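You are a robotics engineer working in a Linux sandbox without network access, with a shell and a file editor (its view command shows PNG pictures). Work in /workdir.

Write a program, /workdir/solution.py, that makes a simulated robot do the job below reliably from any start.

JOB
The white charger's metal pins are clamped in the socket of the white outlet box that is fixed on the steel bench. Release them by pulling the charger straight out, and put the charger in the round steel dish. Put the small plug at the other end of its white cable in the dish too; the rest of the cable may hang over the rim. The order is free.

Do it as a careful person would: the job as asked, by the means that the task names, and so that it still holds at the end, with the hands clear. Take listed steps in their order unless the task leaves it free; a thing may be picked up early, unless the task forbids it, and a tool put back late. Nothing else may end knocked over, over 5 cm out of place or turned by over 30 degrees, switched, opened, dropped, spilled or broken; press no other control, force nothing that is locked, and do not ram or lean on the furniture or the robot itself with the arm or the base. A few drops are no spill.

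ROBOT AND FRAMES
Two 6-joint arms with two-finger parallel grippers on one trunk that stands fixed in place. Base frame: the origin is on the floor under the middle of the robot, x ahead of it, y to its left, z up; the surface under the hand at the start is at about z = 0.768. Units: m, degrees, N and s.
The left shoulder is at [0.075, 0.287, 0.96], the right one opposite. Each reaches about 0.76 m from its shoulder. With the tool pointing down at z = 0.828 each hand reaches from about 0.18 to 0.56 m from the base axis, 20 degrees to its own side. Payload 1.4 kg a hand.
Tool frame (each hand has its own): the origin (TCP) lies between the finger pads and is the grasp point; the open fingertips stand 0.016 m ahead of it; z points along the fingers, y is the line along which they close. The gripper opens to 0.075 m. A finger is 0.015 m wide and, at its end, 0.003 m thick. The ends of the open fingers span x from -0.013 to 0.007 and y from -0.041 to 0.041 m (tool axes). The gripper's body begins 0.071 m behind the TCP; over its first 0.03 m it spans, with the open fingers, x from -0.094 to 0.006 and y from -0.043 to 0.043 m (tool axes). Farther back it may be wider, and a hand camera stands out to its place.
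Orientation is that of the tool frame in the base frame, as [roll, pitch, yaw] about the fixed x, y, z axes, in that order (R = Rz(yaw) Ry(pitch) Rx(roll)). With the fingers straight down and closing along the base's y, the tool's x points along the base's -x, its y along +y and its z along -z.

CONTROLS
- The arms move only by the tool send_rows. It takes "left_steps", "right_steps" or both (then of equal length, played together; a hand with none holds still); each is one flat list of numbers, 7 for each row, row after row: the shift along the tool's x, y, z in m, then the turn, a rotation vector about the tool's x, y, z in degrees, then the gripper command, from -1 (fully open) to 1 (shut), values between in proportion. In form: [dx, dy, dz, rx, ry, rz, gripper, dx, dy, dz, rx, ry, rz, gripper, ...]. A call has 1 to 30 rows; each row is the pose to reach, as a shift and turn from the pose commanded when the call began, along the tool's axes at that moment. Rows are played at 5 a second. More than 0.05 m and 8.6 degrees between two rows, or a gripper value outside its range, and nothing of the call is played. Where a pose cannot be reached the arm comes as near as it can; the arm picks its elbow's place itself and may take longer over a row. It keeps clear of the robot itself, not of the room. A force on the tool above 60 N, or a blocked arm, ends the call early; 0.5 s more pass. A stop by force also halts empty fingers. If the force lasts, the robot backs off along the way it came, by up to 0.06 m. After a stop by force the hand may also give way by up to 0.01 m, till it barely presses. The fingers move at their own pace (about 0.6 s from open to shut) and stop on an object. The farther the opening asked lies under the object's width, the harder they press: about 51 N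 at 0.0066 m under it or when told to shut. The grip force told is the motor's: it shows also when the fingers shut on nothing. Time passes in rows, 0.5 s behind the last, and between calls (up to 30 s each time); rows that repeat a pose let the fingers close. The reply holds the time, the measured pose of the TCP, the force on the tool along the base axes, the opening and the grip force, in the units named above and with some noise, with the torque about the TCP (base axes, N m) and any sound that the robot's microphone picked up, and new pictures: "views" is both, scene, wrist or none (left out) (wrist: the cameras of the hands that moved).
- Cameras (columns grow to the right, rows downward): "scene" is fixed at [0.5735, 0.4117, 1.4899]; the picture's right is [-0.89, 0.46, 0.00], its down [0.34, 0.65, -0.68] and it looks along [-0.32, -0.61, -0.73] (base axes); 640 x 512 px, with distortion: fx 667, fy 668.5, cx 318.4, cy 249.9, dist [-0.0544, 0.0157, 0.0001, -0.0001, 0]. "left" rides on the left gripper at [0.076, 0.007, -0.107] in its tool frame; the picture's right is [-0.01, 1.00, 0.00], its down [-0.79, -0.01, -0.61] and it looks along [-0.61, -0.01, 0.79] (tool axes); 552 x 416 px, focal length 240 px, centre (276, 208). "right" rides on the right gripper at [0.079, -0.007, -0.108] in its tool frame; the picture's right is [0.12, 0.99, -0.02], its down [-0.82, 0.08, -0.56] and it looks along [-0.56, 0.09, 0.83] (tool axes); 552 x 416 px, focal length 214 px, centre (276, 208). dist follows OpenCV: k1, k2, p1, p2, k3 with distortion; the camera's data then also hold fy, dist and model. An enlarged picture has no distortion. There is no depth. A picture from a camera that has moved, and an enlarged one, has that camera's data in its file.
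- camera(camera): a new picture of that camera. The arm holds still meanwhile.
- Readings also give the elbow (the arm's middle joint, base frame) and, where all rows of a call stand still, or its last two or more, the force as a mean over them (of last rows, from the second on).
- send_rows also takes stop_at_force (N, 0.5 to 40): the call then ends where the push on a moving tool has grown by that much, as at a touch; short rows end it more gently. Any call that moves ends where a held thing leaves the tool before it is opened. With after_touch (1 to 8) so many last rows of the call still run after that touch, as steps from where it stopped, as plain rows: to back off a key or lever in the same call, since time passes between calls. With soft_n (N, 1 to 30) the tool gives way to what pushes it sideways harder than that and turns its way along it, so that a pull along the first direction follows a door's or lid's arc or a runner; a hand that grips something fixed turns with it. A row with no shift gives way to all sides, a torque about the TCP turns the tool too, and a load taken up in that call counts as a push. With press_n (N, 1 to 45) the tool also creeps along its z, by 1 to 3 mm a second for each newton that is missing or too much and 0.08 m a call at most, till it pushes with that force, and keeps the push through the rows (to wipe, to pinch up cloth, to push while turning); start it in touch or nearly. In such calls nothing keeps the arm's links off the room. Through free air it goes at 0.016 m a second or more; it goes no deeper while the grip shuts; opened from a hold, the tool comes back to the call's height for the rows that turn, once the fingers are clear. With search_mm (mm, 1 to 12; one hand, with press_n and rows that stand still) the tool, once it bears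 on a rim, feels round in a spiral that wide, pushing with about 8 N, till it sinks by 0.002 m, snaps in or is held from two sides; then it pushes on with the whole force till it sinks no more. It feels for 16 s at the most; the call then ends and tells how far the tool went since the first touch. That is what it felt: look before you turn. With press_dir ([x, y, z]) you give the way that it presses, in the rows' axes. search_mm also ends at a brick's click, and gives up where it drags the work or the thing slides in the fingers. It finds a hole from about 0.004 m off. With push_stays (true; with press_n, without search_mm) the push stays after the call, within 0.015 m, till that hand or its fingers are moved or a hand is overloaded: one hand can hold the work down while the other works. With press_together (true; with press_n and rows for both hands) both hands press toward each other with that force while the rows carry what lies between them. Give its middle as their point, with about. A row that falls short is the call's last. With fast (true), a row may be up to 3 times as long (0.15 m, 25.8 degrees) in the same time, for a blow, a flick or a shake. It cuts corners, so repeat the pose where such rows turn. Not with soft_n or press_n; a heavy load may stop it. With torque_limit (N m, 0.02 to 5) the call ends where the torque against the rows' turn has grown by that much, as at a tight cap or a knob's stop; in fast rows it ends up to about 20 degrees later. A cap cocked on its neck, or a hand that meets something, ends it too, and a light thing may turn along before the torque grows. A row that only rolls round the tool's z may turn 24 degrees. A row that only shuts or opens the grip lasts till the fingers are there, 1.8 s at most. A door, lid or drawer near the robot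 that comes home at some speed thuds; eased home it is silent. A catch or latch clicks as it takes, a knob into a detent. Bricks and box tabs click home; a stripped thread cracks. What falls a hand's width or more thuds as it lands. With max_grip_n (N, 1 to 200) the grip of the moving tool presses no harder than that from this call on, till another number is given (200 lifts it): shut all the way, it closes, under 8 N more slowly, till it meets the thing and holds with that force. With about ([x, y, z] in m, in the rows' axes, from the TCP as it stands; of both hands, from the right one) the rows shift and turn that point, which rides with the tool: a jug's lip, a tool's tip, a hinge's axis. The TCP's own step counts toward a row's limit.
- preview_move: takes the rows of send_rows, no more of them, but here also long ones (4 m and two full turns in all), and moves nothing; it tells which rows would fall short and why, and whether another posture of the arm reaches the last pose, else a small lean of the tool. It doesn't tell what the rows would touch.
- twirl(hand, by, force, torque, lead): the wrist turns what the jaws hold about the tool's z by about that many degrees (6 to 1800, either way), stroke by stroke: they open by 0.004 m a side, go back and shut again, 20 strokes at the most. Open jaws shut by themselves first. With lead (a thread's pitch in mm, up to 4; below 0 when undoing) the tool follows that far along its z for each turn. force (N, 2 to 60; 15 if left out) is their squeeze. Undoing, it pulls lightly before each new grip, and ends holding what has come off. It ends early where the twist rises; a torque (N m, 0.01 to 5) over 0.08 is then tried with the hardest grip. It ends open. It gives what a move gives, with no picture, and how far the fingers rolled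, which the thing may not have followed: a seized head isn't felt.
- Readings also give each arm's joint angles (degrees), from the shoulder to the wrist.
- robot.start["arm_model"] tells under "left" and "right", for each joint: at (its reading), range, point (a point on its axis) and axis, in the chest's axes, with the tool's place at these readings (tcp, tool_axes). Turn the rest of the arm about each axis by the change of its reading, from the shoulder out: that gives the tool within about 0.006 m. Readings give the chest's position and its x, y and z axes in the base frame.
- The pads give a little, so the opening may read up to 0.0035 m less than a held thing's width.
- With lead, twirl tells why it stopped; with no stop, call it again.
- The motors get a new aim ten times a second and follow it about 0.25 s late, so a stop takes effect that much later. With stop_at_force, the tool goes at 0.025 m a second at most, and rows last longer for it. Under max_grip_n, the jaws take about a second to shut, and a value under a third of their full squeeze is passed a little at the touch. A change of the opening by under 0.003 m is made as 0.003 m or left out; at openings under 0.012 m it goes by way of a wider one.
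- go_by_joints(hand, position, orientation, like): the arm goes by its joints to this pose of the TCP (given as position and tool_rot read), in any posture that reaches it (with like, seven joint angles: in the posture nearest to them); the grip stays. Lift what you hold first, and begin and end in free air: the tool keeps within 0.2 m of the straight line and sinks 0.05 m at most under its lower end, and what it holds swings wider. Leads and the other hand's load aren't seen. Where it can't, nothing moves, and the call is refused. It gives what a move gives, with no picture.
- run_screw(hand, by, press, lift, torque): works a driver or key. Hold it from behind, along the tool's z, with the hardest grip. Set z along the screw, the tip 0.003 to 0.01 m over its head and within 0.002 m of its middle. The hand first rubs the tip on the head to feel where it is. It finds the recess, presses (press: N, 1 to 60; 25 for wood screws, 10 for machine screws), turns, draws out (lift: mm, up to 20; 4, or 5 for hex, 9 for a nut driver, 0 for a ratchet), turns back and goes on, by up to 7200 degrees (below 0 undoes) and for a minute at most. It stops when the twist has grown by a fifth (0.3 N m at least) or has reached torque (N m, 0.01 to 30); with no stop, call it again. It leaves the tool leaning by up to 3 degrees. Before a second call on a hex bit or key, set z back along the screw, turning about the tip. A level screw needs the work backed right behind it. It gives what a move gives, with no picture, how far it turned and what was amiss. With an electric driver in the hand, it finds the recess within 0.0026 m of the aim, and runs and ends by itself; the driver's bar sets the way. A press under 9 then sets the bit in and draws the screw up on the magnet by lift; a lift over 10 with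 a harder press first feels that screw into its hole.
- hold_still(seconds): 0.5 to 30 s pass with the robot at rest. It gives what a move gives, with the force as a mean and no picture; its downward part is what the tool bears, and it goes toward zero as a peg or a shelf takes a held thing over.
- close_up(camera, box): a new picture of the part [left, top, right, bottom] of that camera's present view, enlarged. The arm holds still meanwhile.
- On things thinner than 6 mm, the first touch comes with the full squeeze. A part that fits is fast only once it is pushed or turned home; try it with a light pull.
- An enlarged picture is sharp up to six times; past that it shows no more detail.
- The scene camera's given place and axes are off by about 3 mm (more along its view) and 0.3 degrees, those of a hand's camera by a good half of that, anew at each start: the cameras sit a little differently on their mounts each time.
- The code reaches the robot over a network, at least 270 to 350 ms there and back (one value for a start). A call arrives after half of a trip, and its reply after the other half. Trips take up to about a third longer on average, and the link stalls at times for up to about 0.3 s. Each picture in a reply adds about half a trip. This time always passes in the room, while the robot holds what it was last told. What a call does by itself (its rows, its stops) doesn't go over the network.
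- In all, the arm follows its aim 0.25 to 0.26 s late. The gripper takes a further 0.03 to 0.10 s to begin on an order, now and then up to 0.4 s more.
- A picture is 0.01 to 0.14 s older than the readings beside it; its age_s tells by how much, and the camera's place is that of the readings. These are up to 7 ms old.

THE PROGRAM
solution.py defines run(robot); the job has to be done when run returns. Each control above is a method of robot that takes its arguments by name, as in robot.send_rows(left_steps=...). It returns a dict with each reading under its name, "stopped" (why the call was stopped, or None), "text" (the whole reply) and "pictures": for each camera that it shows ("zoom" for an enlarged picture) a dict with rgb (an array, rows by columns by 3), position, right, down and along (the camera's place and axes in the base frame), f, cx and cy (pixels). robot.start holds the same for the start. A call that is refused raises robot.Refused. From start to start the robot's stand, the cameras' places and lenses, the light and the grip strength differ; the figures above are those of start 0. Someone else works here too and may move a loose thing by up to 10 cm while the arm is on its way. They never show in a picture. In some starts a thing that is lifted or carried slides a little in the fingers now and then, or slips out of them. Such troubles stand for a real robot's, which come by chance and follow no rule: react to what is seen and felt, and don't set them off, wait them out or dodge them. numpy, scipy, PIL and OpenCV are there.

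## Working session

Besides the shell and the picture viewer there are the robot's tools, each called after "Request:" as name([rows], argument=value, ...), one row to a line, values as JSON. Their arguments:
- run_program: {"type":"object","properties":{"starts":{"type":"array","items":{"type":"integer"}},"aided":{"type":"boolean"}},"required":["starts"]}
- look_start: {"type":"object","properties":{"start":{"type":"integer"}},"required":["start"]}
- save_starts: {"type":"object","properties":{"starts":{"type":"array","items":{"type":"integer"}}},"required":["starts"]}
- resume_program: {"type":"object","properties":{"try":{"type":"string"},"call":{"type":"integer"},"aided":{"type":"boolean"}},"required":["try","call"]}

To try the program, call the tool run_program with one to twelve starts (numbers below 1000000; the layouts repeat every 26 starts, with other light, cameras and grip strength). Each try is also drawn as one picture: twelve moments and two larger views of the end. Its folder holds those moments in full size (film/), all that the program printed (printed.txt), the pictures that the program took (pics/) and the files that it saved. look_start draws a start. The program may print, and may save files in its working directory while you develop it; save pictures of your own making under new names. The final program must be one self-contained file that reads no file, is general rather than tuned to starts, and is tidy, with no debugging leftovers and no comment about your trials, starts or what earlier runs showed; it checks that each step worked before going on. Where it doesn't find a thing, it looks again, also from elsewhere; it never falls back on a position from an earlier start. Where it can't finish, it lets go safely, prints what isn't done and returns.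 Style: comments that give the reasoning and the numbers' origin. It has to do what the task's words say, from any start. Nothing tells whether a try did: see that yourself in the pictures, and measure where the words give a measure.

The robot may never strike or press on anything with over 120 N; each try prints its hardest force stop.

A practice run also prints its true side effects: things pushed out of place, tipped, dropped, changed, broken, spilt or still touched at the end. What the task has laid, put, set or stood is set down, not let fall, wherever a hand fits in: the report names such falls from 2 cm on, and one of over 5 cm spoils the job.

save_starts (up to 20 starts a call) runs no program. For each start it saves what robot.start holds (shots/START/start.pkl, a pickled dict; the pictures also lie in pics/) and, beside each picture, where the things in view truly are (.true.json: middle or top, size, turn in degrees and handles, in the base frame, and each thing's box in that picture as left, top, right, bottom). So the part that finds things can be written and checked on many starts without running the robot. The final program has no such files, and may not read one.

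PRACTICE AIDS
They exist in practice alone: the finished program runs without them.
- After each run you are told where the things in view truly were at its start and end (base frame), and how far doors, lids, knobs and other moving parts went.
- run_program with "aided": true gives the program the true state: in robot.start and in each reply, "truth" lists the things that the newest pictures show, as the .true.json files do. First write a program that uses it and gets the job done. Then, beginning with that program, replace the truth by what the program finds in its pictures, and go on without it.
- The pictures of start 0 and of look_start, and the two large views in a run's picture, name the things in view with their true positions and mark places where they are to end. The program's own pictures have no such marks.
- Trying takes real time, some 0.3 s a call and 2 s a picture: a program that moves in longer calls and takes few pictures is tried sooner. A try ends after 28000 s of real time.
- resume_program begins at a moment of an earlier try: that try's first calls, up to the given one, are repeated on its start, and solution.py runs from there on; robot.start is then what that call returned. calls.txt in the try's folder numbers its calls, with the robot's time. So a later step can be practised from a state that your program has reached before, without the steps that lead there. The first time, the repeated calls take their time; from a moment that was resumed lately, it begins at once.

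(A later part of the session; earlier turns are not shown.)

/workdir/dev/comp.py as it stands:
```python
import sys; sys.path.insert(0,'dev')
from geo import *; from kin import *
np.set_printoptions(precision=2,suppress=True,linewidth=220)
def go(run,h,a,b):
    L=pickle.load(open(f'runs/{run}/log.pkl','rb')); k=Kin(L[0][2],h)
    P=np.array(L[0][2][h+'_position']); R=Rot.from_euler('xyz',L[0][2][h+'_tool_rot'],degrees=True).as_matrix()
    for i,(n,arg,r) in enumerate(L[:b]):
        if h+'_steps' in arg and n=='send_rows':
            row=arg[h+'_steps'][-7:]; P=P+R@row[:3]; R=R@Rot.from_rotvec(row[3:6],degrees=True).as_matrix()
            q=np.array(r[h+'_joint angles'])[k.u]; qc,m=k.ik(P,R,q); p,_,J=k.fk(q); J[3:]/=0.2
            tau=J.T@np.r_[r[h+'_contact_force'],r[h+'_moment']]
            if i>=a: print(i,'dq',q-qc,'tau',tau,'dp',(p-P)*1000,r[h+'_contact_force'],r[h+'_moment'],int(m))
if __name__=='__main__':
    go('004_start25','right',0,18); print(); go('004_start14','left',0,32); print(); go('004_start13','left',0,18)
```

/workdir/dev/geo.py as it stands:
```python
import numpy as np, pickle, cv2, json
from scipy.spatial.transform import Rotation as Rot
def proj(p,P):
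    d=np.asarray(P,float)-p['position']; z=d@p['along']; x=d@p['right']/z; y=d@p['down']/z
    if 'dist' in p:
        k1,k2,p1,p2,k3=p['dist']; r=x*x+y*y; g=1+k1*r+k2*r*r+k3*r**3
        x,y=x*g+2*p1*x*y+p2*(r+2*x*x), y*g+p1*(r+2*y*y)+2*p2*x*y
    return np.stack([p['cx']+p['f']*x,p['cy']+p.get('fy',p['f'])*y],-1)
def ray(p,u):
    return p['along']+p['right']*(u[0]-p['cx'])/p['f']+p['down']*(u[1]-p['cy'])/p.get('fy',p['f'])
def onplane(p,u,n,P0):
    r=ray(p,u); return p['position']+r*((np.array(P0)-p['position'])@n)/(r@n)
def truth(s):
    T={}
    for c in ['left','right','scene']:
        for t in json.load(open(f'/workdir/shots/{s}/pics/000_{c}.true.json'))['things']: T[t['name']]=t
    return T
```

Request:
run_program(starts=[25,14,13,29,15,6], aided=true)

```text
start 25: the program ran to its end; ended at 80 s after 45 calls; force stops 0; side effects: charger is still touched; picture: runs/005_start25/film.png
truly, at the start (base frame, m): white charger middle [0.333, 0.036, 0.82], turned 140.0 degrees; steel parts dish middle [0.474, -0.114, 0.788], turned 140.0 degrees; charging plug middle [0.482, -0.014, 0.772], turned -128.0 degrees; white charging lead middle [0.421, 0.148, 0.774]; black pry stick middle [0.652, 0.045, 0.772], turned 169.0 degrees; small dust brush middle [0.63, -0.004, 0.772], turned -14.0 degrees
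truly, at the end (base frame, m): white charger middle [0.333, 0.036, 0.821], turned 140.0 degrees; steel parts dish middle [0.474, -0.114, 0.788], turned 140.0 degrees; charging plug middle [0.482, -0.014, 0.772], turned -128.0 degrees; white charging lead middle [0.421, 0.148, 0.774]; small dust brush middle [0.63, -0.004, 0.772], turned -14.0 degrees; black pry stick middle [0.652, 0.045, 0.772], turned 169.0 degrees
truly, parts that move: spray button slides from 0 (shut) to 5 (open) mm: -0 at the start, -0 to -0 on the way, -0 at the end
LOOK 8 5
LOOK 10 0
LOOK 12 0
LOOK 14 6
LOOK 16 0
LOOK 18 1
LOOK 19 loc
loc 0.47 [-1.9346 10.1918 -2.013 ] [ 0.1442 -1.5986  4.1732]
LOOK 22 loc
loc 0.56 [-2.9604 10.5864 -6.5692] [ 0.1829 -1.5633  3.9602]
LOOK 26 loc
loc 0.44 [-4.8489 10.1509 -5.1537] [ 0.509  -0.0226  3.7434]
LOOK 30 at
   TRUE [('charger', [0.333, 0.036, 0.821], 139.0, 89)]
32 shut [-0.47  2.49  0.75] [ 0.74 -0.37  0.01] F [ 3.04  1.51 -0.1 ] M [-0.03  0.07 -0.01] 0.0372
33 pull 2 0.062 [0.1  2.58 0.75] [ 0.75 -0.57 -0.09] F [ 1.11  0.54 -0.1 ] M [0.01 0.08 0.01] 0.0372
34 pull 4 0.061 [0.55 2.83 0.85] [ 0.77 -0.77 -0.09] F [1.34 0.73 0.  ] M [-0.01  0.01 -0.06] 0.0372
35 pull 6 0.060 [1.34 2.97 0.85] [ 0.87 -0.86 -0.08] F [-1.89  1.16 -0.2 ] M [0.04 0.08 0.  ] 0.0372
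36 pull 8 0.059 [1.92 3.06 0.85] [ 0.88 -0.96 -0.18] F [-7.3   0.92 -0.5 ] M [ 0.03  0.04 -0.04] 0.0372
37 pull 10 0.058 [2.5  3.15 1.05] [ 0.89 -1.16 -0.28] F [-7.86  0.19  0.3 ] M [ 0.02  0.06 -0.01] 0.0372
38 pull 12 0.057 [3.07 3.25 1.05] [ 0.89 -1.26 -0.28] F [-10.16   1.53  -0.2 ] M [ 0.05 -0.01  0.02] 0.0372
39 pull 14 0.056 [3.62 3.06 1.25] [ 0.9  -1.36 -0.38] F [-12.     0.77   0.8 ] M [ 0.03  0.14 -0.01] 0.0372
40 pull 16 0.056 [4.2  3.15 1.25] [ 0.91 -1.56 -0.48] F [-12.29   0.65   0.2 ] M [ 0.04  0.17 -0.01] 0.0372
41 pull 18 0.055 [4.93 3.37 1.35] [ 0.92 -1.66 -0.47] F [-12.91   0.14  -0.2 ] M [-0.05  0.11 -0.04] 0.0372
42 pull 20 0.054 [5.5  3.46 1.35] [ 1.02 -1.76 -0.36] F [-21.17   0.65  -1.3 ] M [-0.03  0.26 -0.05] 0.0372
   STOP 43 stopped in row 5 (right hand): the arm was blocked; the commanded pose is now the measured one
43 pull 22 0.063 [-0.36  3.76  0.65] [ 0.95 -0.45  0.43] F [-2.93  0.54 -0.3 ] M [-0.14  0.07  0.14] 0.0372
LOOK 45 out
   TRUE [('charger', [0.333, 0.036, 0.821], 140.0, 89)]

start 14: the program crashed; ended at 38 s after 21 calls; force stops 0; side effects: none; picture: runs/005_start14/film.png
truly, at the start (base frame, m): white charger middle [0.41, -0.114, 0.827], turned -140.0 degrees; steel parts dish middle [0.581, 0.001, 0.796], turned -140.0 degrees; charging plug middle [0.441, 0.075, 0.779], turned -3.0 degrees; white charging lead middle [0.317, 0.007, 0.781]; black pry stick middle [0.41, 0.26, 0.778], turned -153.0 degrees; small dust brush middle [0.499, 0.13, 0.779], turned 86.0 degrees; blue opening pick middle [0.495, 0.247, 0.776], turned -122.0 degrees; green phone middle [0.427, 0.435, 0.782], turned 128.0 degrees; white sim card middle [0.547, 0.367, 0.776], turned -74.0 degrees; yellow sim card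 middle [0.577, 0.372, 0.776], turned -155.0 degrees; new phone battery middle [0.612, 0.352, 0.778], turned -104.0 degrees
truly, at the end (base frame, m): white charger middle [0.41, -0.114, 0.827], turned -140.0 degrees; steel parts dish middle [0.581, 0.001, 0.796], turned -140.0 degrees; charging plug middle [0.441, 0.075, 0.779], turned -3.0 degrees; small dust brush middle [0.499, 0.13, 0.779], turned 86.0 degrees; white charging lead middle [0.317, 0.007, 0.781]; blue opening pick middle [0.495, 0.247, 0.776], turned -122.0 degrees; black pry stick middle [0.41, 0.26, 0.778], turned -153.0 degrees; broken orange pick middle [0.706, 0.284, 0.776], turned -135.0 degrees
truly, parts that move: black glasses left arm turns from 0 (shut) to 84 (open) degrees: -0 at the start, -0 to -0 on the way, -0 at the end; black glasses right arm turns from 0 (shut) to 84 (open) degrees: -0 at the start, -0 to -0 on the way, -0 at the end
LOOK 8 19
LOOK 10 13
LOOK 12 13
LOOK 14 0
LOOK 16 10
LOOK 18 0
LOOK 19 loc
loc 0.33 [-0.8343  2.5907 -4.3718] [-0.6088 -2.6918  1.3297]
Traceback (most recent call last):
  File "solution.py", line 417, in run
    _run(_R)
    ~~~~^^^^
  File "solution.py", line 384, in run
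    H.go(G+a*0.02+Z*0.07,R,within=0.004); locate(0.4)
    ~~~~^^^^^^^^^^^^^^^^^^^^^^^^^^^^^^^^
  File "solution.py", line 345, in go
    if not self.play([(self.aim[0] + miss, askew @ self.aim[1])] * 2):
           ~~~~~~~~~^^^^^^^^^^^^^^^^^^^^^^^^^^^^^^^^^^^^^^^^^^^^^^^^^
  File "solution.py", line 318, in play
    self.note(self.robot.send_rows(**{self.name + '_steps': np.ravel(rows).tolist()}, **options))
              ~~~~~~~~~~~~~~~~~~~~^^^^^^^^^^^^^^^^^^^^^^^^^^^^^^^^^^^^^^^^^^^^^^^^^^^^^^^^^^^^^^
  File "solution.py", line 408, in call
    r = getattr(s._r, name)(**k); s.log.append((name, k, r)); s.T.update({t['name']: t for t in r.get('truth', [])})
Refused: row 1 steps farther than a row can; nothing moved

start 13: the program crashed; ended at 41 s after 23 calls; force stops 0; side effects: none; picture: runs/005_start13/film.png
truly, at the start (base frame, m): white charger middle [0.549, 0.3, 0.828], turned 92.0 degrees; steel parts dish middle [0.531, 0.094, 0.797], turned 92.0 degrees; charging plug middle [0.647, 0.162, 0.779], turned 175.0 degrees; spray button middle [0.272, -0.233, 0.899], slid to -0.0 (shut 0.0, open 0.005); screen cleaner bottle middle [0.272, -0.233, 0.831], turned 85.0 degrees; magnifying glass middle [0.596, -0.188, 0.785], turned -127.0 degrees
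truly, at the end (base frame, m): white charger middle [0.549, 0.3, 0.828], turned 92.0 degrees; steel parts dish middle [0.531, 0.094, 0.797], turned 92.0 degrees; charging plug middle [0.647, 0.162, 0.779], turned 175.0 degrees; spray button middle [0.272, -0.233, 0.899], slid to -0.0 (shut 0.0, open 0.005); screen cleaner bottle middle [0.272, -0.233, 0.831], turned 85.0 degrees; white charging lead middle [0.696, 0.303, 0.781]
truly, parts that move: spray button slides from 0 (shut) to 5 (open) mm: -0 at the start, -0 to -0 on the way, -0 at the end
LOOK 8 11
LOOK 10 5
LOOK 12 5
LOOK 14 16
LOOK 16 14
LOOK 18 1
LOOK 20 4
LOOK 21 loc
loc 0.44 [-0.1026 -2.0949  0.3443] [-4.9084  5.1204 -3.7932]
Traceback (most recent call last):
  File "solution.py", line 417, in run
    _run(_R)
    ~~~~^^^^
  File "solution.py", line 384, in run
    H.go(G+a*0.02+Z*0.07,R,within=0.004); locate(0.4)
    ~~~~^^^^^^^^^^^^^^^^^^^^^^^^^^^^^^^^
  File "solution.py", line 345, in go
    if not self.play([(self.aim[0] + miss, askew @ self.aim[1])] * 2):
           ~~~~~~~~~^^^^^^^^^^^^^^^^^^^^^^^^^^^^^^^^^^^^^^^^^^^^^^^^^
  File "solution.py", line 318, in play
    self.note(self.robot.send_rows(**{self.name + '_steps': np.ravel(rows).tolist()}, **options))
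              ~~~~~~~~~~~~~~~~~~~~^^^^^^^^^^^^^^^^^^^^^^^^^^^^^^^^^^^^^^^^^^^^^^^^^^^^^^^^^^^^^^
  File "solution.py", line 408, in call
    r = getattr(s._r, name)(**k); s.log.append((name, k, r)); s.T.update({t['name']: t for t in r.get('truth', [])})
Refused: row 1 steps farther than a row can; nothing moved

start 29: the program ran to its end; ended at 79 s after 44 calls; force stops 0; side effects: charger is still touched; picture: runs/005_start29/film.png
truly, at the start (base frame, m): white charger middle [0.391, -0.016, 0.812], turned 133.0 degrees; steel parts dish middle [0.514, -0.181, 0.781], turned 133.0 degrees; charging plug middle [0.494, -0.028, 0.764], turned -179.0 degrees; white charging lead middle [0.511, 0.076, 0.767]
truly, at the end (base frame, m): white charger middle [0.393, -0.014, 0.813], turned 134.0 degrees; steel parts dish middle [0.514, -0.181, 0.781], turned 133.0 degrees; charging plug middle [0.494, -0.028, 0.764], turned -178.0 degrees; white charging lead middle [0.511, 0.077, 0.767]; small dust brush middle [0.71, -0.079, 0.764], turned -70.0 degrees; black pry stick middle [0.756, -0.053, 0.763], turned 121.0 degrees; blue opening pick middle [0.779, -0.179, 0.761], turned 151.0 degrees
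truly, parts that move: spray button slides from 0 (shut) to 5 (open) mm: -0 at the start, -0 to -0 on the way, -0 at the end
LOOK 8 5
LOOK 10 0
LOOK 12 0
LOOK 14 7
LOOK 16 0
LOOK 18 1
LOOK 19 loc
loc 0.4 [-0.4306 -1.2629  2.0935] [1.0074 1.342  1.8632]
LOOK 22 loc
loc 0.48 [ 1.4843 -2.9678 -2.6533] [0.7523 1.1706 1.7636]
LOOK 25 loc
loc 0.41 [ 0.6174 -3.4035 -1.042 ] [1.0519 1.3811 1.6902]
LOOK 30 at
   TRUE [('charger', [0.391, -0.016, 0.812], 133.0, 90)]
32 shut [-0.06 -0.22 -0.84] [ 0.12 -0.1   0.03] F [-1.42  0.23  0.1 ] M [ 0.01  0.06 -0.03] 0.0372
33 pull 2 0.059 [ 0.5  -0.2  -0.64] [ 0.12 -0.2   0.03] F [-2.55  0.05 -0.8 ] M [ 0.01 -0.12 -0.02] 0.0372
34 pull 4 0.058 [ 1.05  0.25 -0.44] [ 0.02 -0.31 -0.09] F [-5.66  0.09 -0.3 ] M [ 0.01 -0.02 -0.01] 0.0372
35 pull 6 0.058 [ 1.47  0.55 -0.24] [ 0.03 -0.41 -0.09] F [-10.58   0.97   0.4 ] M [-0.02 -0.01  0.02] 0.0372
36 pull 8 0.057 [ 2.13 -0.07 -0.24] [ 0.03 -0.61 -0.09] F [-6.26  1.05  0.5 ] M [-0.03 -0.09 -0.07] 0.0372
37 pull 10 0.056 [ 2.95  0.67 -0.04] [-0.06 -0.71 -0.1 ] F [-6.11  0.64 -0.9 ] M [-0.05 -0.02  0.01] 0.0372
38 pull 12 0.055 [ 3.32  0.19 -0.14] [ 0.04 -0.8  -0.09] F [-14.74   0.62  -0.7 ] M [-0.04 -0.09 -0.04] 0.0372
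39 pull 14 0.054 [ 3.89  0.06 -0.04] [ 0.04 -1.   -0.19] F [-10.53  -0.3    0.6 ] M [ 0.   -0.07 -0.06] 0.0372
40 pull 16 0.053 [ 4.3   0.5  -0.14] [-0.05 -1.11 -0.1 ] F [-17.35   0.46  -0.6 ] M [-0.   -0.09 -0.02] 0.0372
41 pull 18 0.052 [5.14 0.82 0.36] [-0.05 -1.31  0.  ] F [-10.99   0.68   0.5 ] M [-0.01  0.13  0.02] 0.0372
   STOP 42 stopped in row 5 (right hand): the arm was blocked; the commanded pose is now the measured one
42 pull 20 0.060 [ 2.81  0.52 -0.34] [ 0.13 -0.6   0.33] F [-3.62  0.23 -1.1 ] M [-0.07 -0.02  0.08] 0.0372
LOOK 44 out
   TRUE [('charger', [0.393, -0.014, 0.813], 134.0, 89)]

start 15: the program crashed; ended at 36 s after 21 calls; force stops 0; side effects: none; picture: runs/005_start15/film.png
truly, at the start (base frame, m): white charger middle [0.468, -0.038, 0.812], turned -130.0 degrees; steel parts dish middle [0.618, 0.104, 0.78], turned -130.0 degrees; charging plug middle [0.458, 0.162, 0.764], turned -62.0 degrees; white charging lead middle [0.35, 0.069, 0.766]; small dust brush middle [0.526, 0.266, 0.764], turned 88.0 degrees; black pry stick middle [0.481, 0.365, 0.763], turned -131.0 degrees; blue opening pick middle [0.561, 0.335, 0.761], turned -73.0 degrees; yellow sim card middle [0.551, 0.374, 0.761], turned 171.0 degrees; green phone middle [0.392, 0.505, 0.767], turned 138.0 degrees
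truly, at the end (base frame, m): white charger middle [0.468, -0.038, 0.812], turned -130.0 degrees; steel parts dish middle [0.618, 0.104, 0.78], turned -130.0 degrees; charging plug middle [0.458, 0.162, 0.764], turned -62.0 degrees; white charging lead middle [0.35, 0.069, 0.766]; small dust brush middle [0.526, 0.266, 0.764], turned 88.0 degrees; blue opening pick middle [0.561, 0.335, 0.761], turned -73.0 degrees; yellow sim card middle [0.551, 0.374, 0.761], turned 171.0 degrees; black pry stick middle [0.481, 0.365, 0.763], turned -131.0 degrees
truly, parts that move: black glasses left arm turns from 0 (shut) to 84 (open) degrees: -0 at the start, -0 to -0 on the way, -0 at the end; spray button slides from 0 (shut) to 5 (open) mm: -0 at the start, -0 to -0 on the way, -0 at the end
LOOK 8 17
LOOK 10 11
LOOK 12 11
LOOK 14 0
LOOK 16 9
LOOK 18 0
LOOK 19 loc
loc 0.0 [0. 0. 0.] [0. 0. 0.]
Traceback (most recent call last):
  File "solution.py", line 417, in run
    _run(_R)
    ~~~~^^^^
  File "solution.py", line 384, in run
    H.go(G+a*0.02+Z*0.07,R,within=0.004); locate(0.4)
    ~~~~^^^^^^^^^^^^^^^^^^^^^^^^^^^^^^^^
  File "solution.py", line 345, in go
    if not self.play([(self.aim[0] + miss, askew @ self.aim[1])] * 2):
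           ~~~~~~~~~^^^^^^^^^^^^^^^^^^^^^^^^^^^^^^^^^^^^^^^^^^^^^^^^^
  File "solution.py", line 318, in play
    self.note(self.robot.send_rows(**{self.name + '_steps': np.ravel(rows).tolist()}, **options))
              ~~~~~~~~~~~~~~~~~~~~^^^^^^^^^^^^^^^^^^^^^^^^^^^^^^^^^^^^^^^^^^^^^^^^^^^^^^^^^^^^^^
  File "solution.py", line 408, in call
    r = getattr(s._r, name)(**k); s.log.append((name, k, r)); s.T.update({t['name']: t for t in r.get('truth', [])})
Refused: row 1 steps farther than a row can; nothing moved

start 6: the program crashed; ended at 42 s after 23 calls; force stops 0; side effects: none; picture: runs/005_start6/film.png
truly, at the start (base frame, m): white charger middle [0.451, 0.439, 0.828], turned 128.0 degrees; steel parts dish middle [0.559, 0.263, 0.798], turned 128.0 degrees; charging plug middle [0.623, 0.433, 0.779], turned -178.0 degrees; spray button middle [0.563, -0.169, 0.9], slid to -0.0 (shut 0.0, open 0.005); screen cleaner bottle middle [0.563, -0.169, 0.831], turned 139.0 degrees
truly, at the end (base frame, m): white charger middle [0.451, 0.439, 0.828], turned 128.0 degrees; steel parts dish middle [0.559, 0.263, 0.798], turned 128.0 degrees; charging plug middle [0.623, 0.433, 0.779], turned -178.0 degrees; white charging lead middle [0.597, 0.53, 0.782]; small dust brush middle [0.699, 0.348, 0.78], turned -64.0 degrees; spray button middle [0.563, -0.169, 0.9], slid to -0.0 (shut 0.0, open 0.005); screen cleaner bottle middle [0.563, -0.169, 0.831], turned 139.0 degrees
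truly, parts that move: spray button slides from 0 (shut) to 5 (open) mm: -0 at the start, -0 to -0 on the way, -0 at the end
LOOK 8 7
LOOK 10 1
LOOK 12 1
LOOK 14 11
LOOK 16 13
LOOK 18 0
LOOK 20 1
LOOK 21 loc
loc 0.43 [4.4827 2.6352 1.1894] [ 1.4951  0.4753 -1.0522]
Traceback (most recent call last):
  File "solution.py", line 417, in run
    _run(_R)
    ~~~~^^^^
  File "solution.py", line 384, in run
    H.go(G+a*0.02+Z*0.07,R,within=0.004); locate(0.4)
    ~~~~^^^^^^^^^^^^^^^^^^^^^^^^^^^^^^^^
  File "solution.py", line 345, in go
    if not self.play([(self.aim[0] + miss, askew @ self.aim[1])] * 2):
           ~~~~~~~~~^^^^^^^^^^^^^^^^^^^^^^^^^^^^^^^^^^^^^^^^^^^^^^^^^
  File "solution.py", line 318, in play
    self.note(self.robot.send_rows(**{self.name + '_steps': np.ravel(rows).tolist()}, **options))
              ~~~~~~~~~~~~~~~~~~~~^^^^^^^^^^^^^^^^^^^^^^^^^^^^^^^^^^^^^^^^^^^^^^^^^^^^^^^^^^^^^^
  File "solution.py", line 408, in call
    r = getattr(s._r, name)(**k); s.log.append((name, k, r)); s.T.update({t['name']: t for t in r.get('truth', [])})
Refused: row 1 steps farther than a row can; nothing moved
```

```bash
cd /workdir && python3 - <<'E'
import sys; sys.path.insert(0,'dev')
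from solution import *
import pickle
from comp import go
for run in ('005_start14','005_start6'):
    L=pickle.load(open(f'runs/{run}/log.pkl','rb'))
    for i,(n,a,r) in enumerate(L):
        if n=='send_rows' and 'left_steps' in a:
            print(i,len(a['left_steps'])//7,r['left_position'],r['left_tool_rot'],r['left_joint angles'],{k:v for k,v in r.items() if k not in L[0][2] and k!='truth'})
go('005_start25','right',32,44); go('005_start29','right',39,43)
E
```

```text
2 17 [0.2519, 0.4296, 0.9989] [179.9, -0.2, -149.9] [-33.3, 1.0, 0.0, 99.4, 79.8, 90.1, -3.2] {'left_mean force': [3.41, 1.19, 2.19], 'right_mean force': [3.01, -1.51, 1.4], "left joints allow a turn about the tool's z of": [120.0, -130.0]}
7 30 [0.4943, -0.0552, 0.9854] [-180.0, 38.2, 140.6] [39.3, 42.8, 0.0, 50.1, 49.0, 89.9, -0.1] {'left_mean force': [-6.03, 5.52, -3.19], 'right_mean force': [2.73, -1.88, 1.49], "left joints allow a turn about the tool's z of": [120.0, -120.0]}
9 13 [0.4937, -0.0572, 0.9242] [-156.3, 8.6, -148.0] [34.9, 50.6, 0.0, 48.4, 55.9, 88.2, 65.4] {'left_mean force': [3.55, -2.8, -0.01], 'right_mean force': [2.88, -1.65, 1.76], "left joints allow a turn about the tool's z of": [40.0, -50.0]}
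11 21 [0.4972, -0.0534, 0.9341] [-162.3, 17.1, -173.3] [35.4, 65.2, 0.0, 16.4, 74.0, 87.8, 39.9] {'left hand out of reach, approached as far as the arm can': "row 4 (row 4: the arm can't take that pose from this posture; short by 0.001 m and 4.0 degrees)", "left joints allow a turn about the tool's z of": [0.0, -70.0]}
13 8 [0.3866, -0.1435, 0.9491] [-139.7, -1.6, -166.1] [43.4, 38.6, 0.0, 72.3, 34.2, 68.5, 64.7] {'left_mean force': [6.24, -5.46, 0.7], 'right_mean force': [2.74, -1.39, 1.63], "left joints allow a turn about the tool's z of": [190.0, -50.0]}
15 12 [0.4177, -0.0174, 0.8783] [-160.6, 3.1, -105.7] [40.5, 30.2, 0.0, 92.0, 41.2, 100.7, 112.8] {'left_mean force': [-2.73, 2.27, 0.5], 'right_mean force': [2.62, -1.55, 1.84], "left joints allow a turn about the tool's z of": [240.0, 0.0]}
17 11 [0.5269, -0.06, 0.9726] [-153.8, 5.0, -109.4] [36.9, 60.2, 0.0, 19.8, 76.0, 102.0, 103.9] {'left hand out of reach, approached as far as the arm can': "row 6 (row 6: the arm can't take that pose from this posture; short by 0.009 m and 0.0 degrees)", "left joints allow a turn about the tool's z of": [0.0, -10.0]}
20 6 [0.526, -0.0681, 0.9599] [-154.4, 4.7, -109.2] [37.6, 63.2, 0.0, 16.7, 76.8, 101.9, 104.8] {'left hand out of reach, approached as far as the arm can': "row 2 (row 2: the arm can't take that pose from this posture; short by 0.023 m and 1.0 degrees)", "left joints allow a turn about the tool's z of": [0.0, 0.0]}
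2 16 [0.2482, 0.4316, 0.9984] [179.9, -0.4, -150.2] [-34.0, 0.7, 0.0, 99.7, 79.9, 90.1, -4.2] {'left_mean force': [2.66, 3.01, 2.09], 'right_mean force': [2.81, -1.09, 1.46], "left joints allow a turn about the tool's z of": [120.0, -130.0]}
7 14 [0.5019, 0.3541, 0.987] [-179.8, 14.4, -173.4] [-7.1, 38.4, 0.0, 50.8, 76.5, 89.7, -0.4] {'left_mean force': [-8.24, -0.38, -3.64], 'right_mean force': [2.82, -1.11, 1.21], "left joints allow a turn about the tool's z of": [120.0, -120.0]}
9 12 [0.5047, 0.3502, 0.9348] [-178.1, 0.9, -103.7] [-11.5, 44.5, 0.0, 53.0, 80.4, 90.0, 64.7] {'left_mean force': [2.95, 0.5, 1.36], 'right_mean force': [3.04, -1.47, 1.3], "left joints allow a turn about the tool's z of": [50.0, -50.0]}
11 21 [0.5017, 0.3523, 0.9334] [-179.6, 2.4, -165.1] [-7.5, 53.9, 0.0, 36.0, 87.6, 89.9, 7.4] {'left hand out of reach, approached as far as the arm can': 'row 9 (row 9: joint 4 at its end (1 is at the shoulder); short by 0.003 m and 8.0 degrees)', "left joints allow a turn about the tool's z of": [130.0, -110.0]}
13 9 [0.4502, 0.4786, 0.8957] [160.4, -2.5, 170.8] [-15.0, 39.9, 0.0, 72.6, 61.4, 108.9, -25.6] {'left_mean force': [7.1, 1.28, 0.03], 'right_mean force': [2.91, -1.46, 1.12], "left joints allow a turn about the tool's z of": [90.0, -150.0]}
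15 26 [0.4472, 0.4833, 0.8972] [-161.4, 10.2, -36.0] [-23.5, 21.9, 0.0, 98.6, 48.1, 107.9, 117.1] {'left hand out of reach, approached as far as the arm can': 'row 20 (row 20: joint 6 at its end (1 is at the shoulder); short by 0.001 m and 4.0 degrees)', "left joints allow a turn about the tool's z of": [240.0, 0.0]}
17 14 [0.5442, 0.3293, 0.9186] [175.5, 14.8, -122.1] [-2.6, 59.5, 0.0, 28.2, 87.5, 104.7, 55.3] {'left_mean force': [-0.47, 0.14, 0.66], 'right_mean force': [2.79, -0.87, 1.33], "left joints allow a turn about the tool's z of": [0.0, -60.0]}
19 11 [0.3487, 0.3537, 0.9745] [172.8, 5.2, -91.1] [-14.8, 12.2, 0.0, 91.9, 81.5, 96.9, 74.8] {'left_mean force': [4.42, 0.87, 1.69], 'right_mean force': [2.99, -1.19, 1.72], "left joints allow a turn about the tool's z of": [200.0, -40.0]}
22 6 [0.3396, 0.3737, 0.9165] [171.3, 3.9, -91.4] [-19.1, 14.6, 0.0, 102.5, 69.6, 96.6, 70.1] {'left_mean force': [0.16, -1.29, 1.48], 'right_mean force': [2.84, -1.06, 1.5], "left joints allow a turn about the tool's z of": [200.0, -40.0]}
33 dq [ 0.23  0.6   0.78  2.68 -0.6   0.19] tau [ 0.25 -0.02 -0.24 -0.2  -0.11  0.01] dp [-13.68 -10.44  -7.05] [0.3, 1.2, -0.1] [-0.05, 0.06, 0.01] 34
34 dq [ 0.23  0.67  1.4   5.19 -0.59  0.22] tau [ 0.26 -0.16 -0.4  -0.32 -0.11  0.09] dp [-22.85 -21.21 -10.57] [0.3, 1.5, 0.0] [-0.01, 0.0, -0.06] 37
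35 dq [ 0.23  0.84  1.83  7.9  -0.69  0.35] tau [ 0.51  0.41  0.71  0.54 -0.23  0.06] dp [-32.28 -31.7  -14.83] [-2.1, -0.7, -0.2] [-0.04, 0.08, 0.0] 40
36 dq [ 0.23  1.02  2.15 10.61 -0.68  0.39] tau [ 0.36  1.18  2.39  1.81 -0.18  0.1 ] dp [-41.01 -41.93 -19.57] [-5.4, -5.0, -0.5] [-0.01, 0.05, -0.04] 42
37 dq [ 0.22  1.2   2.55 13.33 -0.67  0.52] tau [ 0.07  0.93  2.4   1.98 -0.05  0.04] dp [-50.04 -52.4  -25.55] [-5.2, -5.9, 0.3] [-0.03, 0.05, -0.01] 45
38 dq [ 0.22  1.4   2.93 16.06 -0.67  0.65] tau [ 0.69  1.36  3.15  2.46 -0.3   0.08] dp [-58.94 -62.7  -32.38] [-7.7, -6.8, -0.2] [0.04, 0.03, 0.02] 48
39 dq [ 0.22  1.51  3.46 18.75 -0.66  0.68] tau [ 0.32  1.33  3.64  3.08 -0.15  0.08] dp [-67.6  -72.85 -40.05] [-8.3, -8.7, 0.8] [-0.09, 0.11, -0.01] 51
40 dq [ 0.22  1.67  3.8  21.46 -0.66  0.81] tau [ 0.27  1.64  3.89  3.17 -0.14  0.08] dp [-75.77 -82.31 -48.14] [-8.4, -9.0, 0.2] [-0.1, 0.14, -0.01] 54
41 dq [ 0.22  1.84  4.24 24.08 -0.65  0.84] tau [0.02 1.83 4.11 3.25 0.04 0.07] dp [-83.72 -91.62 -57.46] [-8.4, -9.8, -0.2] [-0.12, 0.03, -0.04] 56
42 dq [ 0.22  2.1   4.58 26.89 -0.74  0.86] tau [ 0.24  3.5   7.05  5.4  -0.06  0.13] dp [ -91.97 -100.85  -67.83] [-14.1, -15.8, -1.3] [-0.22, 0.15, -0.05] 59
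43 dq [ 0.32  2.17  5.3  30.82 -0.74  0.09] tau [ 0.38  0.57  1.04  0.78  0.03 -0.12] dp [-103.91 -114.65  -78.74] [-2.3, -1.9, -0.3] [-0.14, -0.06, 0.14] 62
39 dq [-0.02  1.87  3.31 19.11  0.45  0.57] tau [-0.35  1.14  3.07  2.5   0.11  0.06] dp [-75.53 -67.02 -44.95] [-7.5, -7.4, 0.6] [0.05, -0.05, -0.06] 53
40 dq [-0.04  2.05  3.76 21.82  0.51  0.49] tau [-0.07  2.6   5.46  4.14  0.03  0.06] dp [-85.04 -75.91 -54.05] [-13.0, -11.5, -0.6] [0.06, -0.07, -0.02] 56
41 dq [-0.06  2.13  4.21 24.44  0.58  0.5 ] tau [ 0.16  1.45  3.45  2.83 -0.04  0.03] dp [-93.81 -84.06 -63.22] [-8.5, -7.0, 0.5] [-0.1, 0.09, 0.02] 59
42 dq [-0.08  2.41  4.66 27.85  0.44  0.12] tau [ 0.13  0.96  1.36  0.85  0.04 -0.07] dp [-105.35  -94.24  -74.5 ] [-2.8, -2.3, -1.1] [-0.04, -0.06, 0.08] 62
```

```bash
cd /workdir; ls; ls dev runs; cat dev/vis.py
```

```text
dev
pics
runs
shots
solution.py
start0
dev:
calib.py
comp.py
exp.py
geo.py
hook.py
kin.py
m.png
m0.png
m1.png
m2.png
m3.png
m4.png
mont.py
mot.py
t1.py
vis.py

runs:
003_start25
004_start13
004_start14
004_start25
005_start13
005_start14
005_start15
005_start25
005_start29
005_start6
import cv2
import numpy as np
from scipy.spatial.transform import Rotation

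X, Y, Z = np.eye(3)


def unit(v):
    v = np.asarray(v, float)
    return v / np.maximum(np.linalg.norm(v, axis=-1, keepdims=True), 1e-12)


def turn(axis, degrees):
    return cv2.Rodrigues(np.asarray(axis, float) * np.radians(degrees))[0]


class View:
    BINS = 12

    def __init__(self, picture):
        self.grey = picture['rgb'].astype(np.float32).mean(2)
        self.eye = np.array(picture['position'], float)
        self.axes = np.array([picture['right'], picture['down'], picture['along']], float)
        self.focal = np.array([picture['f'], picture.get('fy', picture['f'])])
        self.centre = np.array([picture['cx'], picture['cy']])
        self.dist = picture.get('dist')
        self.size = np.array(self.grey.shape[::-1])
        self.clear = np.ones(self.grey.shape, np.uint8)
        smooth = cv2.GaussianBlur(self.grey, (0, 0), 1.0)
        self.slope = np.dstack([cv2.Scharr(smooth, -1, 1, 0), cv2.Scharr(smooth, -1, 0, 1)]) / 32
        self.faint = max(3 * np.median(np.linalg.norm(self.slope, axis=2)), 1.0)
        self.fields = {}

    def project(self, points):
        local = (points - self.eye) @ self.axes.T
        flat = local[..., :2] / np.maximum(local[..., 2:], 1e-3)
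        if self.dist is not None:
            r2 = np.minimum((flat ** 2).sum(-1, keepdims=True), 2)
            flat = flat * (1 + r2 * (self.dist[0] + r2 * (self.dist[1] + r2 * self.dist[4])))
        return flat * self.focal + self.centre

    def scale(self, point):
        return self.focal[0] / max((point - self.eye) @ self.axes[2], 0.02)

    def index(self, pixels):
        at = np.rint(pixels).astype(int)
        inside = ((at > 1) & (at < self.size - 2)).all(-1)
        at = at * inside[..., None]
        return at[..., 1], at[..., 0], inside & (self.clear[at[..., 1], at[..., 0]] > 0)

    def field(self, slack):
        slack = round(2 ** (round(2 * np.log2(max(slack, 1))) / 2), 1)
        if slack not in self.fields:
            size = np.linalg.norm(self.slope, axis=2)
            whole = np.rint(self.slope * 64).astype(np.int16)
            thin = cv2.Canny(whole[..., 0].copy(), whole[..., 1].copy(), 32 * self.faint, 32 * self.faint, L2gradient=True)
            angle = np.arctan2(self.slope[..., 0], -self.slope[..., 1])
            strength = (thin > 0) * self.clear * size ** 2 / (size ** 2 + self.faint ** 2)
            layers = []
            for k in range(self.BINS):
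                match = strength * np.cos(angle - np.pi * k / self.BINS) ** 16
                layers.append(cv2.GaussianBlur(match.astype(np.float32), (0, 0), slack) * slack * 2.5)
            layers = np.minimum(np.dstack(layers), 1)
            self.fields[slack] = layers - layers.mean(2, keepdims=True)
        return self.fields[slack]

    def response(self, points, tangents, slack):
        pixels = self.project(points)
        way = self.project(points + 0.001 * tangents) - pixels
        k = np.rint(np.arctan2(way[..., 1], way[..., 0]) * self.BINS / np.pi).astype(int) % self.BINS
        rows, columns, shown = self.index(pixels)
        return self.field(slack)[rows, columns, k] * shown, shown

    def sample(self, image, pixels):
        return cv2.remap(image, pixels.astype(np.float32), None, cv2.INTER_LINEAR, borderMode=cv2.BORDER_REPLICATE)

    def nearest_edges(self, points, tangents, reach):
        pixels = self.project(points)
        way = unit(self.project(points + 0.001 * tangents) - pixels)
        normal = way[:, ::-1] * [1, -1]
        steps = np.arange(-np.ceil(2 * reach) - 1, np.ceil(2 * reach) + 1.1, 0.5)
        slope = self.sample(self.slope, pixels[:, None] + steps[:, None] * normal[:, None])
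        across = np.abs((slope * normal[:, None]).sum(2))
        size2 = (slope ** 2).sum(2) + 1e-9
        good = across ** 2 / (across ** 2 + self.faint ** 2) * (across ** 2 / size2) ** 6
        good[:, 1:-1] *= (across[:, 1:-1] >= across[:, :-2]) & (across[:, 1:-1] > across[:, 2:])
        good[:, [0, -1]] = 0
        good *= np.exp(-0.5 * (steps / reach) ** 2)
        return pixels, normal, steps[good.argmax(1)], good.max(1) * self.index(pixels)[2]


class Blocks:
    def __init__(self, blocks, spacing):
        """blocks: (x0, x1, half width, z0, z1, radius, weight of outline, weight of crease)"""
        self.limits = np.array([[[b[0], -b[2], b[3]], [b[1], b[2], b[4]]] for b in blocks])
        rows = []
        for number, ((low, high), block) in enumerate(zip(self.limits, blocks)):
            radius = block[5]
            for k in range(3):
                along, one, other = np.roll(np.eye(3), -k, 0)
                half = (high - low) / 2 - radius
                count = int(round(2 * half[k] / spacing))
                for first in (one, -one):
                    for second in (other, -other):
                        for share in (np.arange(count) + 0.5) / max(count, 1) * 2 - 1:
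                            point = (low + high) / 2 + half * (first + second + share * along)
                            rows.append([*point, *along, *first, *second, radius, number, *block[6:]])
        rows = np.array(rows)
        self.core, self.along, self.first, self.second = np.split(rows[:, :12], 4, 1)
        self.radius, self.owner, self.outline_weight, self.crease_weight = rows[:, 12:].T

    def edges(self, eye):
        sight = unit(eye - self.core)
        a, b = (self.first * sight).sum(1, keepdims=True), (self.second * sight).sum(1, keepdims=True)
        crease = (a > 0) & (b > 0)
        outward = unit(np.where(crease, self.first + self.second, self.first * np.abs(b) + self.second * np.abs(a)))
        points = self.core + self.radius[:, None] * outward
        weights = np.where(crease[:, 0], self.crease_weight, self.outline_weight) * ((a > 0) | (b > 0))[:, 0]
        sight = np.where(np.abs(sight) < 1e-9, 1e-9, sight)
        for number, (low, high) in enumerate(self.limits):
            t = (np.array([low + 0.0004, high - 0.0004])[:, None] - points) / sight
            enter, leave = t.min(0).max(1), t.max(0).min(1)
            weights = weights * ((self.owner == number) | (leave < np.maximum(enter, 0)))
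        seen = weights > 0
        return points[seen], self.along[seen], weights[seen]


class Thing:
    def __init__(self, shape, place, axes, size=1.0, score=0.0):
        self.shape, self.place, self.axes, self.size, self.score = shape, np.array(place, float), axes, size, score

    def to_base(self, points):
        return self.place + (np.asarray(points) * self.size) @ self.axes.T

    def to_own(self, points):
        return (points - self.place) @ self.axes / self.size

    def edges(self, view):
        points, tangents, weights = self.shape.edges(self.to_own(view.eye))
        return self.to_base(points), tangents @ self.axes.T, weights

    def changed(self, change, pivot):
        rotation = cv2.Rodrigues(change[3:6])[0]
        place = pivot + change[:3] + rotation @ (self.place - pivot) * (1 + change[6])
        return Thing(self.shape, place, rotation @ self.axes, self.size * (1 + change[6]))

    def match(self, view, slack=1.4):
        points, tangents, weights = self.edges(view)
        response, shown = view.response(points, tangents, slack)
        return float(response @ weights / max(shown @ weights, 0.6 * weights.sum()))


def snap(view, thing, pivot, spread, change, reach):
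    for reach in np.geomspace(max(reach, 2), 1.5, 10):
        points, tangents, weights = thing.changed(change, pivot).edges(view)
        pixels, normal, miss, good = view.nearest_edges(points, tangents, reach)
        pull = np.stack([((view.project(points + 1e-4 * axis) - pixels) * normal).sum(1) for axis in (X, Y, Z)], 1) / 1e-4
        arm = points - pivot - change[:3]
        slopes = np.c_[pull, np.cross(arm, pull), (arm * pull).sum(1)]
        weighted = slopes.T * weights * good / reach ** 2
        change = change + np.linalg.solve(weighted @ slopes + np.diag(spread ** -2), weighted @ miss - change / spread ** 2)
    return change


def fit(view, thing, spread, pivot=None, slack=0.002, tries=8000, keep=8):
    pivot = thing.place if pivot is None else pivot
    spread = np.maximum(np.r_[spread[:3], np.radians(spread[3:6]), spread[6]], 1e-5)
    changes = np.random.default_rng(0).normal(size=(tries, 7)) * spread
    changes[0] = 0
    points, tangents, weights = thing.edges(view)
    reach = slack * view.scale(points.mean(0))
    every = slice(None, None, max(len(points) // 100, 1))
    rotations = Rotation.from_rotvec(changes[:, 3:6]).as_matrix().transpose(0, 2, 1)
    moved = pivot + changes[:, None, :3] + (points[every] - pivot) @ rotations * (1 + changes[:, 6, None, None])
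    scores = view.response(moved, tangents[every] @ rotations, reach)[0] @ weights[every]
    best = None
    for change in changes[np.argsort(-scores)[:keep]]:
        change = snap(view, thing, pivot, spread, change, reach)
        found = thing.changed(change, pivot)
        found.score = found.match(view) - 0.004 * ((change / spread) ** 2).sum()
        if best is None or found.score > best.score:
            best = found
    return best


class Bowl:
    RADIUS, FLOOR_RADIUS, FLOOR = 0.074, 0.062, 0.012

    def __init__(self, height):
        self.height = height

    def edges(self, eye):
        angle = np.linspace(0, 2 * np.pi, 72, endpoint=False)
        ring = np.c_[np.cos(angle), np.sin(angle), 0 * angle]
        floor = ring * self.FLOOR_RADIUS + self.FLOOR * Z
        sight = eye - floor
        over_rim = floor + sight * (self.height - self.FLOOR) / sight[:, 2:]
        seen = np.hypot(over_rim[:, 0], over_rim[:, 1]) < self.RADIUS - 0.005
        tangents = np.cross(Z, ring)
        return (np.r_[ring * self.RADIUS + (self.height - 0.001) * Z, floor[seen]], np.r_[tangents, tangents[seen]],
                np.r_[np.ones(len(ring)), np.full(seen.sum(), 0.8)])


def sweep(view, variants, low, high, step, keep):
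    xs, ys = np.arange(low[0], high[0], step), np.arange(low[1], high[1], step)
    middle = np.r_[(np.asarray(low[:2]) + high[:2]) / 2, 0]
    outlines = [Thing(v.shape, middle + v.place[2] * Z, v.axes, v.size).edges(view) for v in variants]
    pad = int(max(np.abs(points - middle)[:, :2].max() for points, _, _ in outlines) / step) + 2
    grid = np.dstack(np.meshgrid(xs[0] + step * np.arange(-pad, len(xs) + pad), ys[0] + step * np.arange(-pad, len(ys) + pad), [0.0], indexing='ij')).reshape(len(xs) + 2 * pad, -1, 3)
    slack = 0.7 * step * view.scale(middle + variants[0].place[2] * Z)
    layers = {}
    best, which = np.full((len(xs), len(ys)), -1.0, np.float32), np.zeros((len(xs), len(ys)), int)
    for number, (points, tangents, weights) in enumerate(outlines):
        total = np.zeros_like(best)
        cells = np.rint((points - middle) / step).astype(int)
        ways = np.where(np.abs(tangents[:, 2]) > 0.7, -1, np.rint(np.degrees(np.arctan2(tangents[:, 1], tangents[:, 0])) / 15) % 12)
        for (i, j, level), way, weight in zip(cells, ways, weights / weights.sum()):
            if (level, way) not in layers:
                layers[level, way] = view.response(grid + level * step * Z, Z if way < 0 else turn(Z, 15 * way)[:, 0], slack)[0]
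            total += np.float32(weight) * layers[level, way][pad + i:pad + i + len(xs), pad + j:pad + j + len(ys)]
        which[total > best] = number
        best = np.maximum(best, total)
    peaks = np.argwhere(best == cv2.dilate(best, np.ones((5, 5))))
    peaks = peaks[np.argsort(-best[tuple(peaks.T)])[:keep]]
    return [Thing(v.shape, [xs[i], ys[j], v.place[2]], v.axes, v.size, best[i, j]) for i, j in peaks for v in [variants[which[i, j]]]]

OUTLET=Blocks([(-0.0595,-0.0085,0.0455,0,0.0975,0.0025,1,0.3),(-0.0085,0,0.0415,0.0105,0.094,0.0015,1,0.3),(0,0.0465,0.019,0.039,0.065,0.0045,1,0.3),(-0.0545,-0.0155,0.0595,0,0.002,0.0005,0.6,0)],0.005)
```

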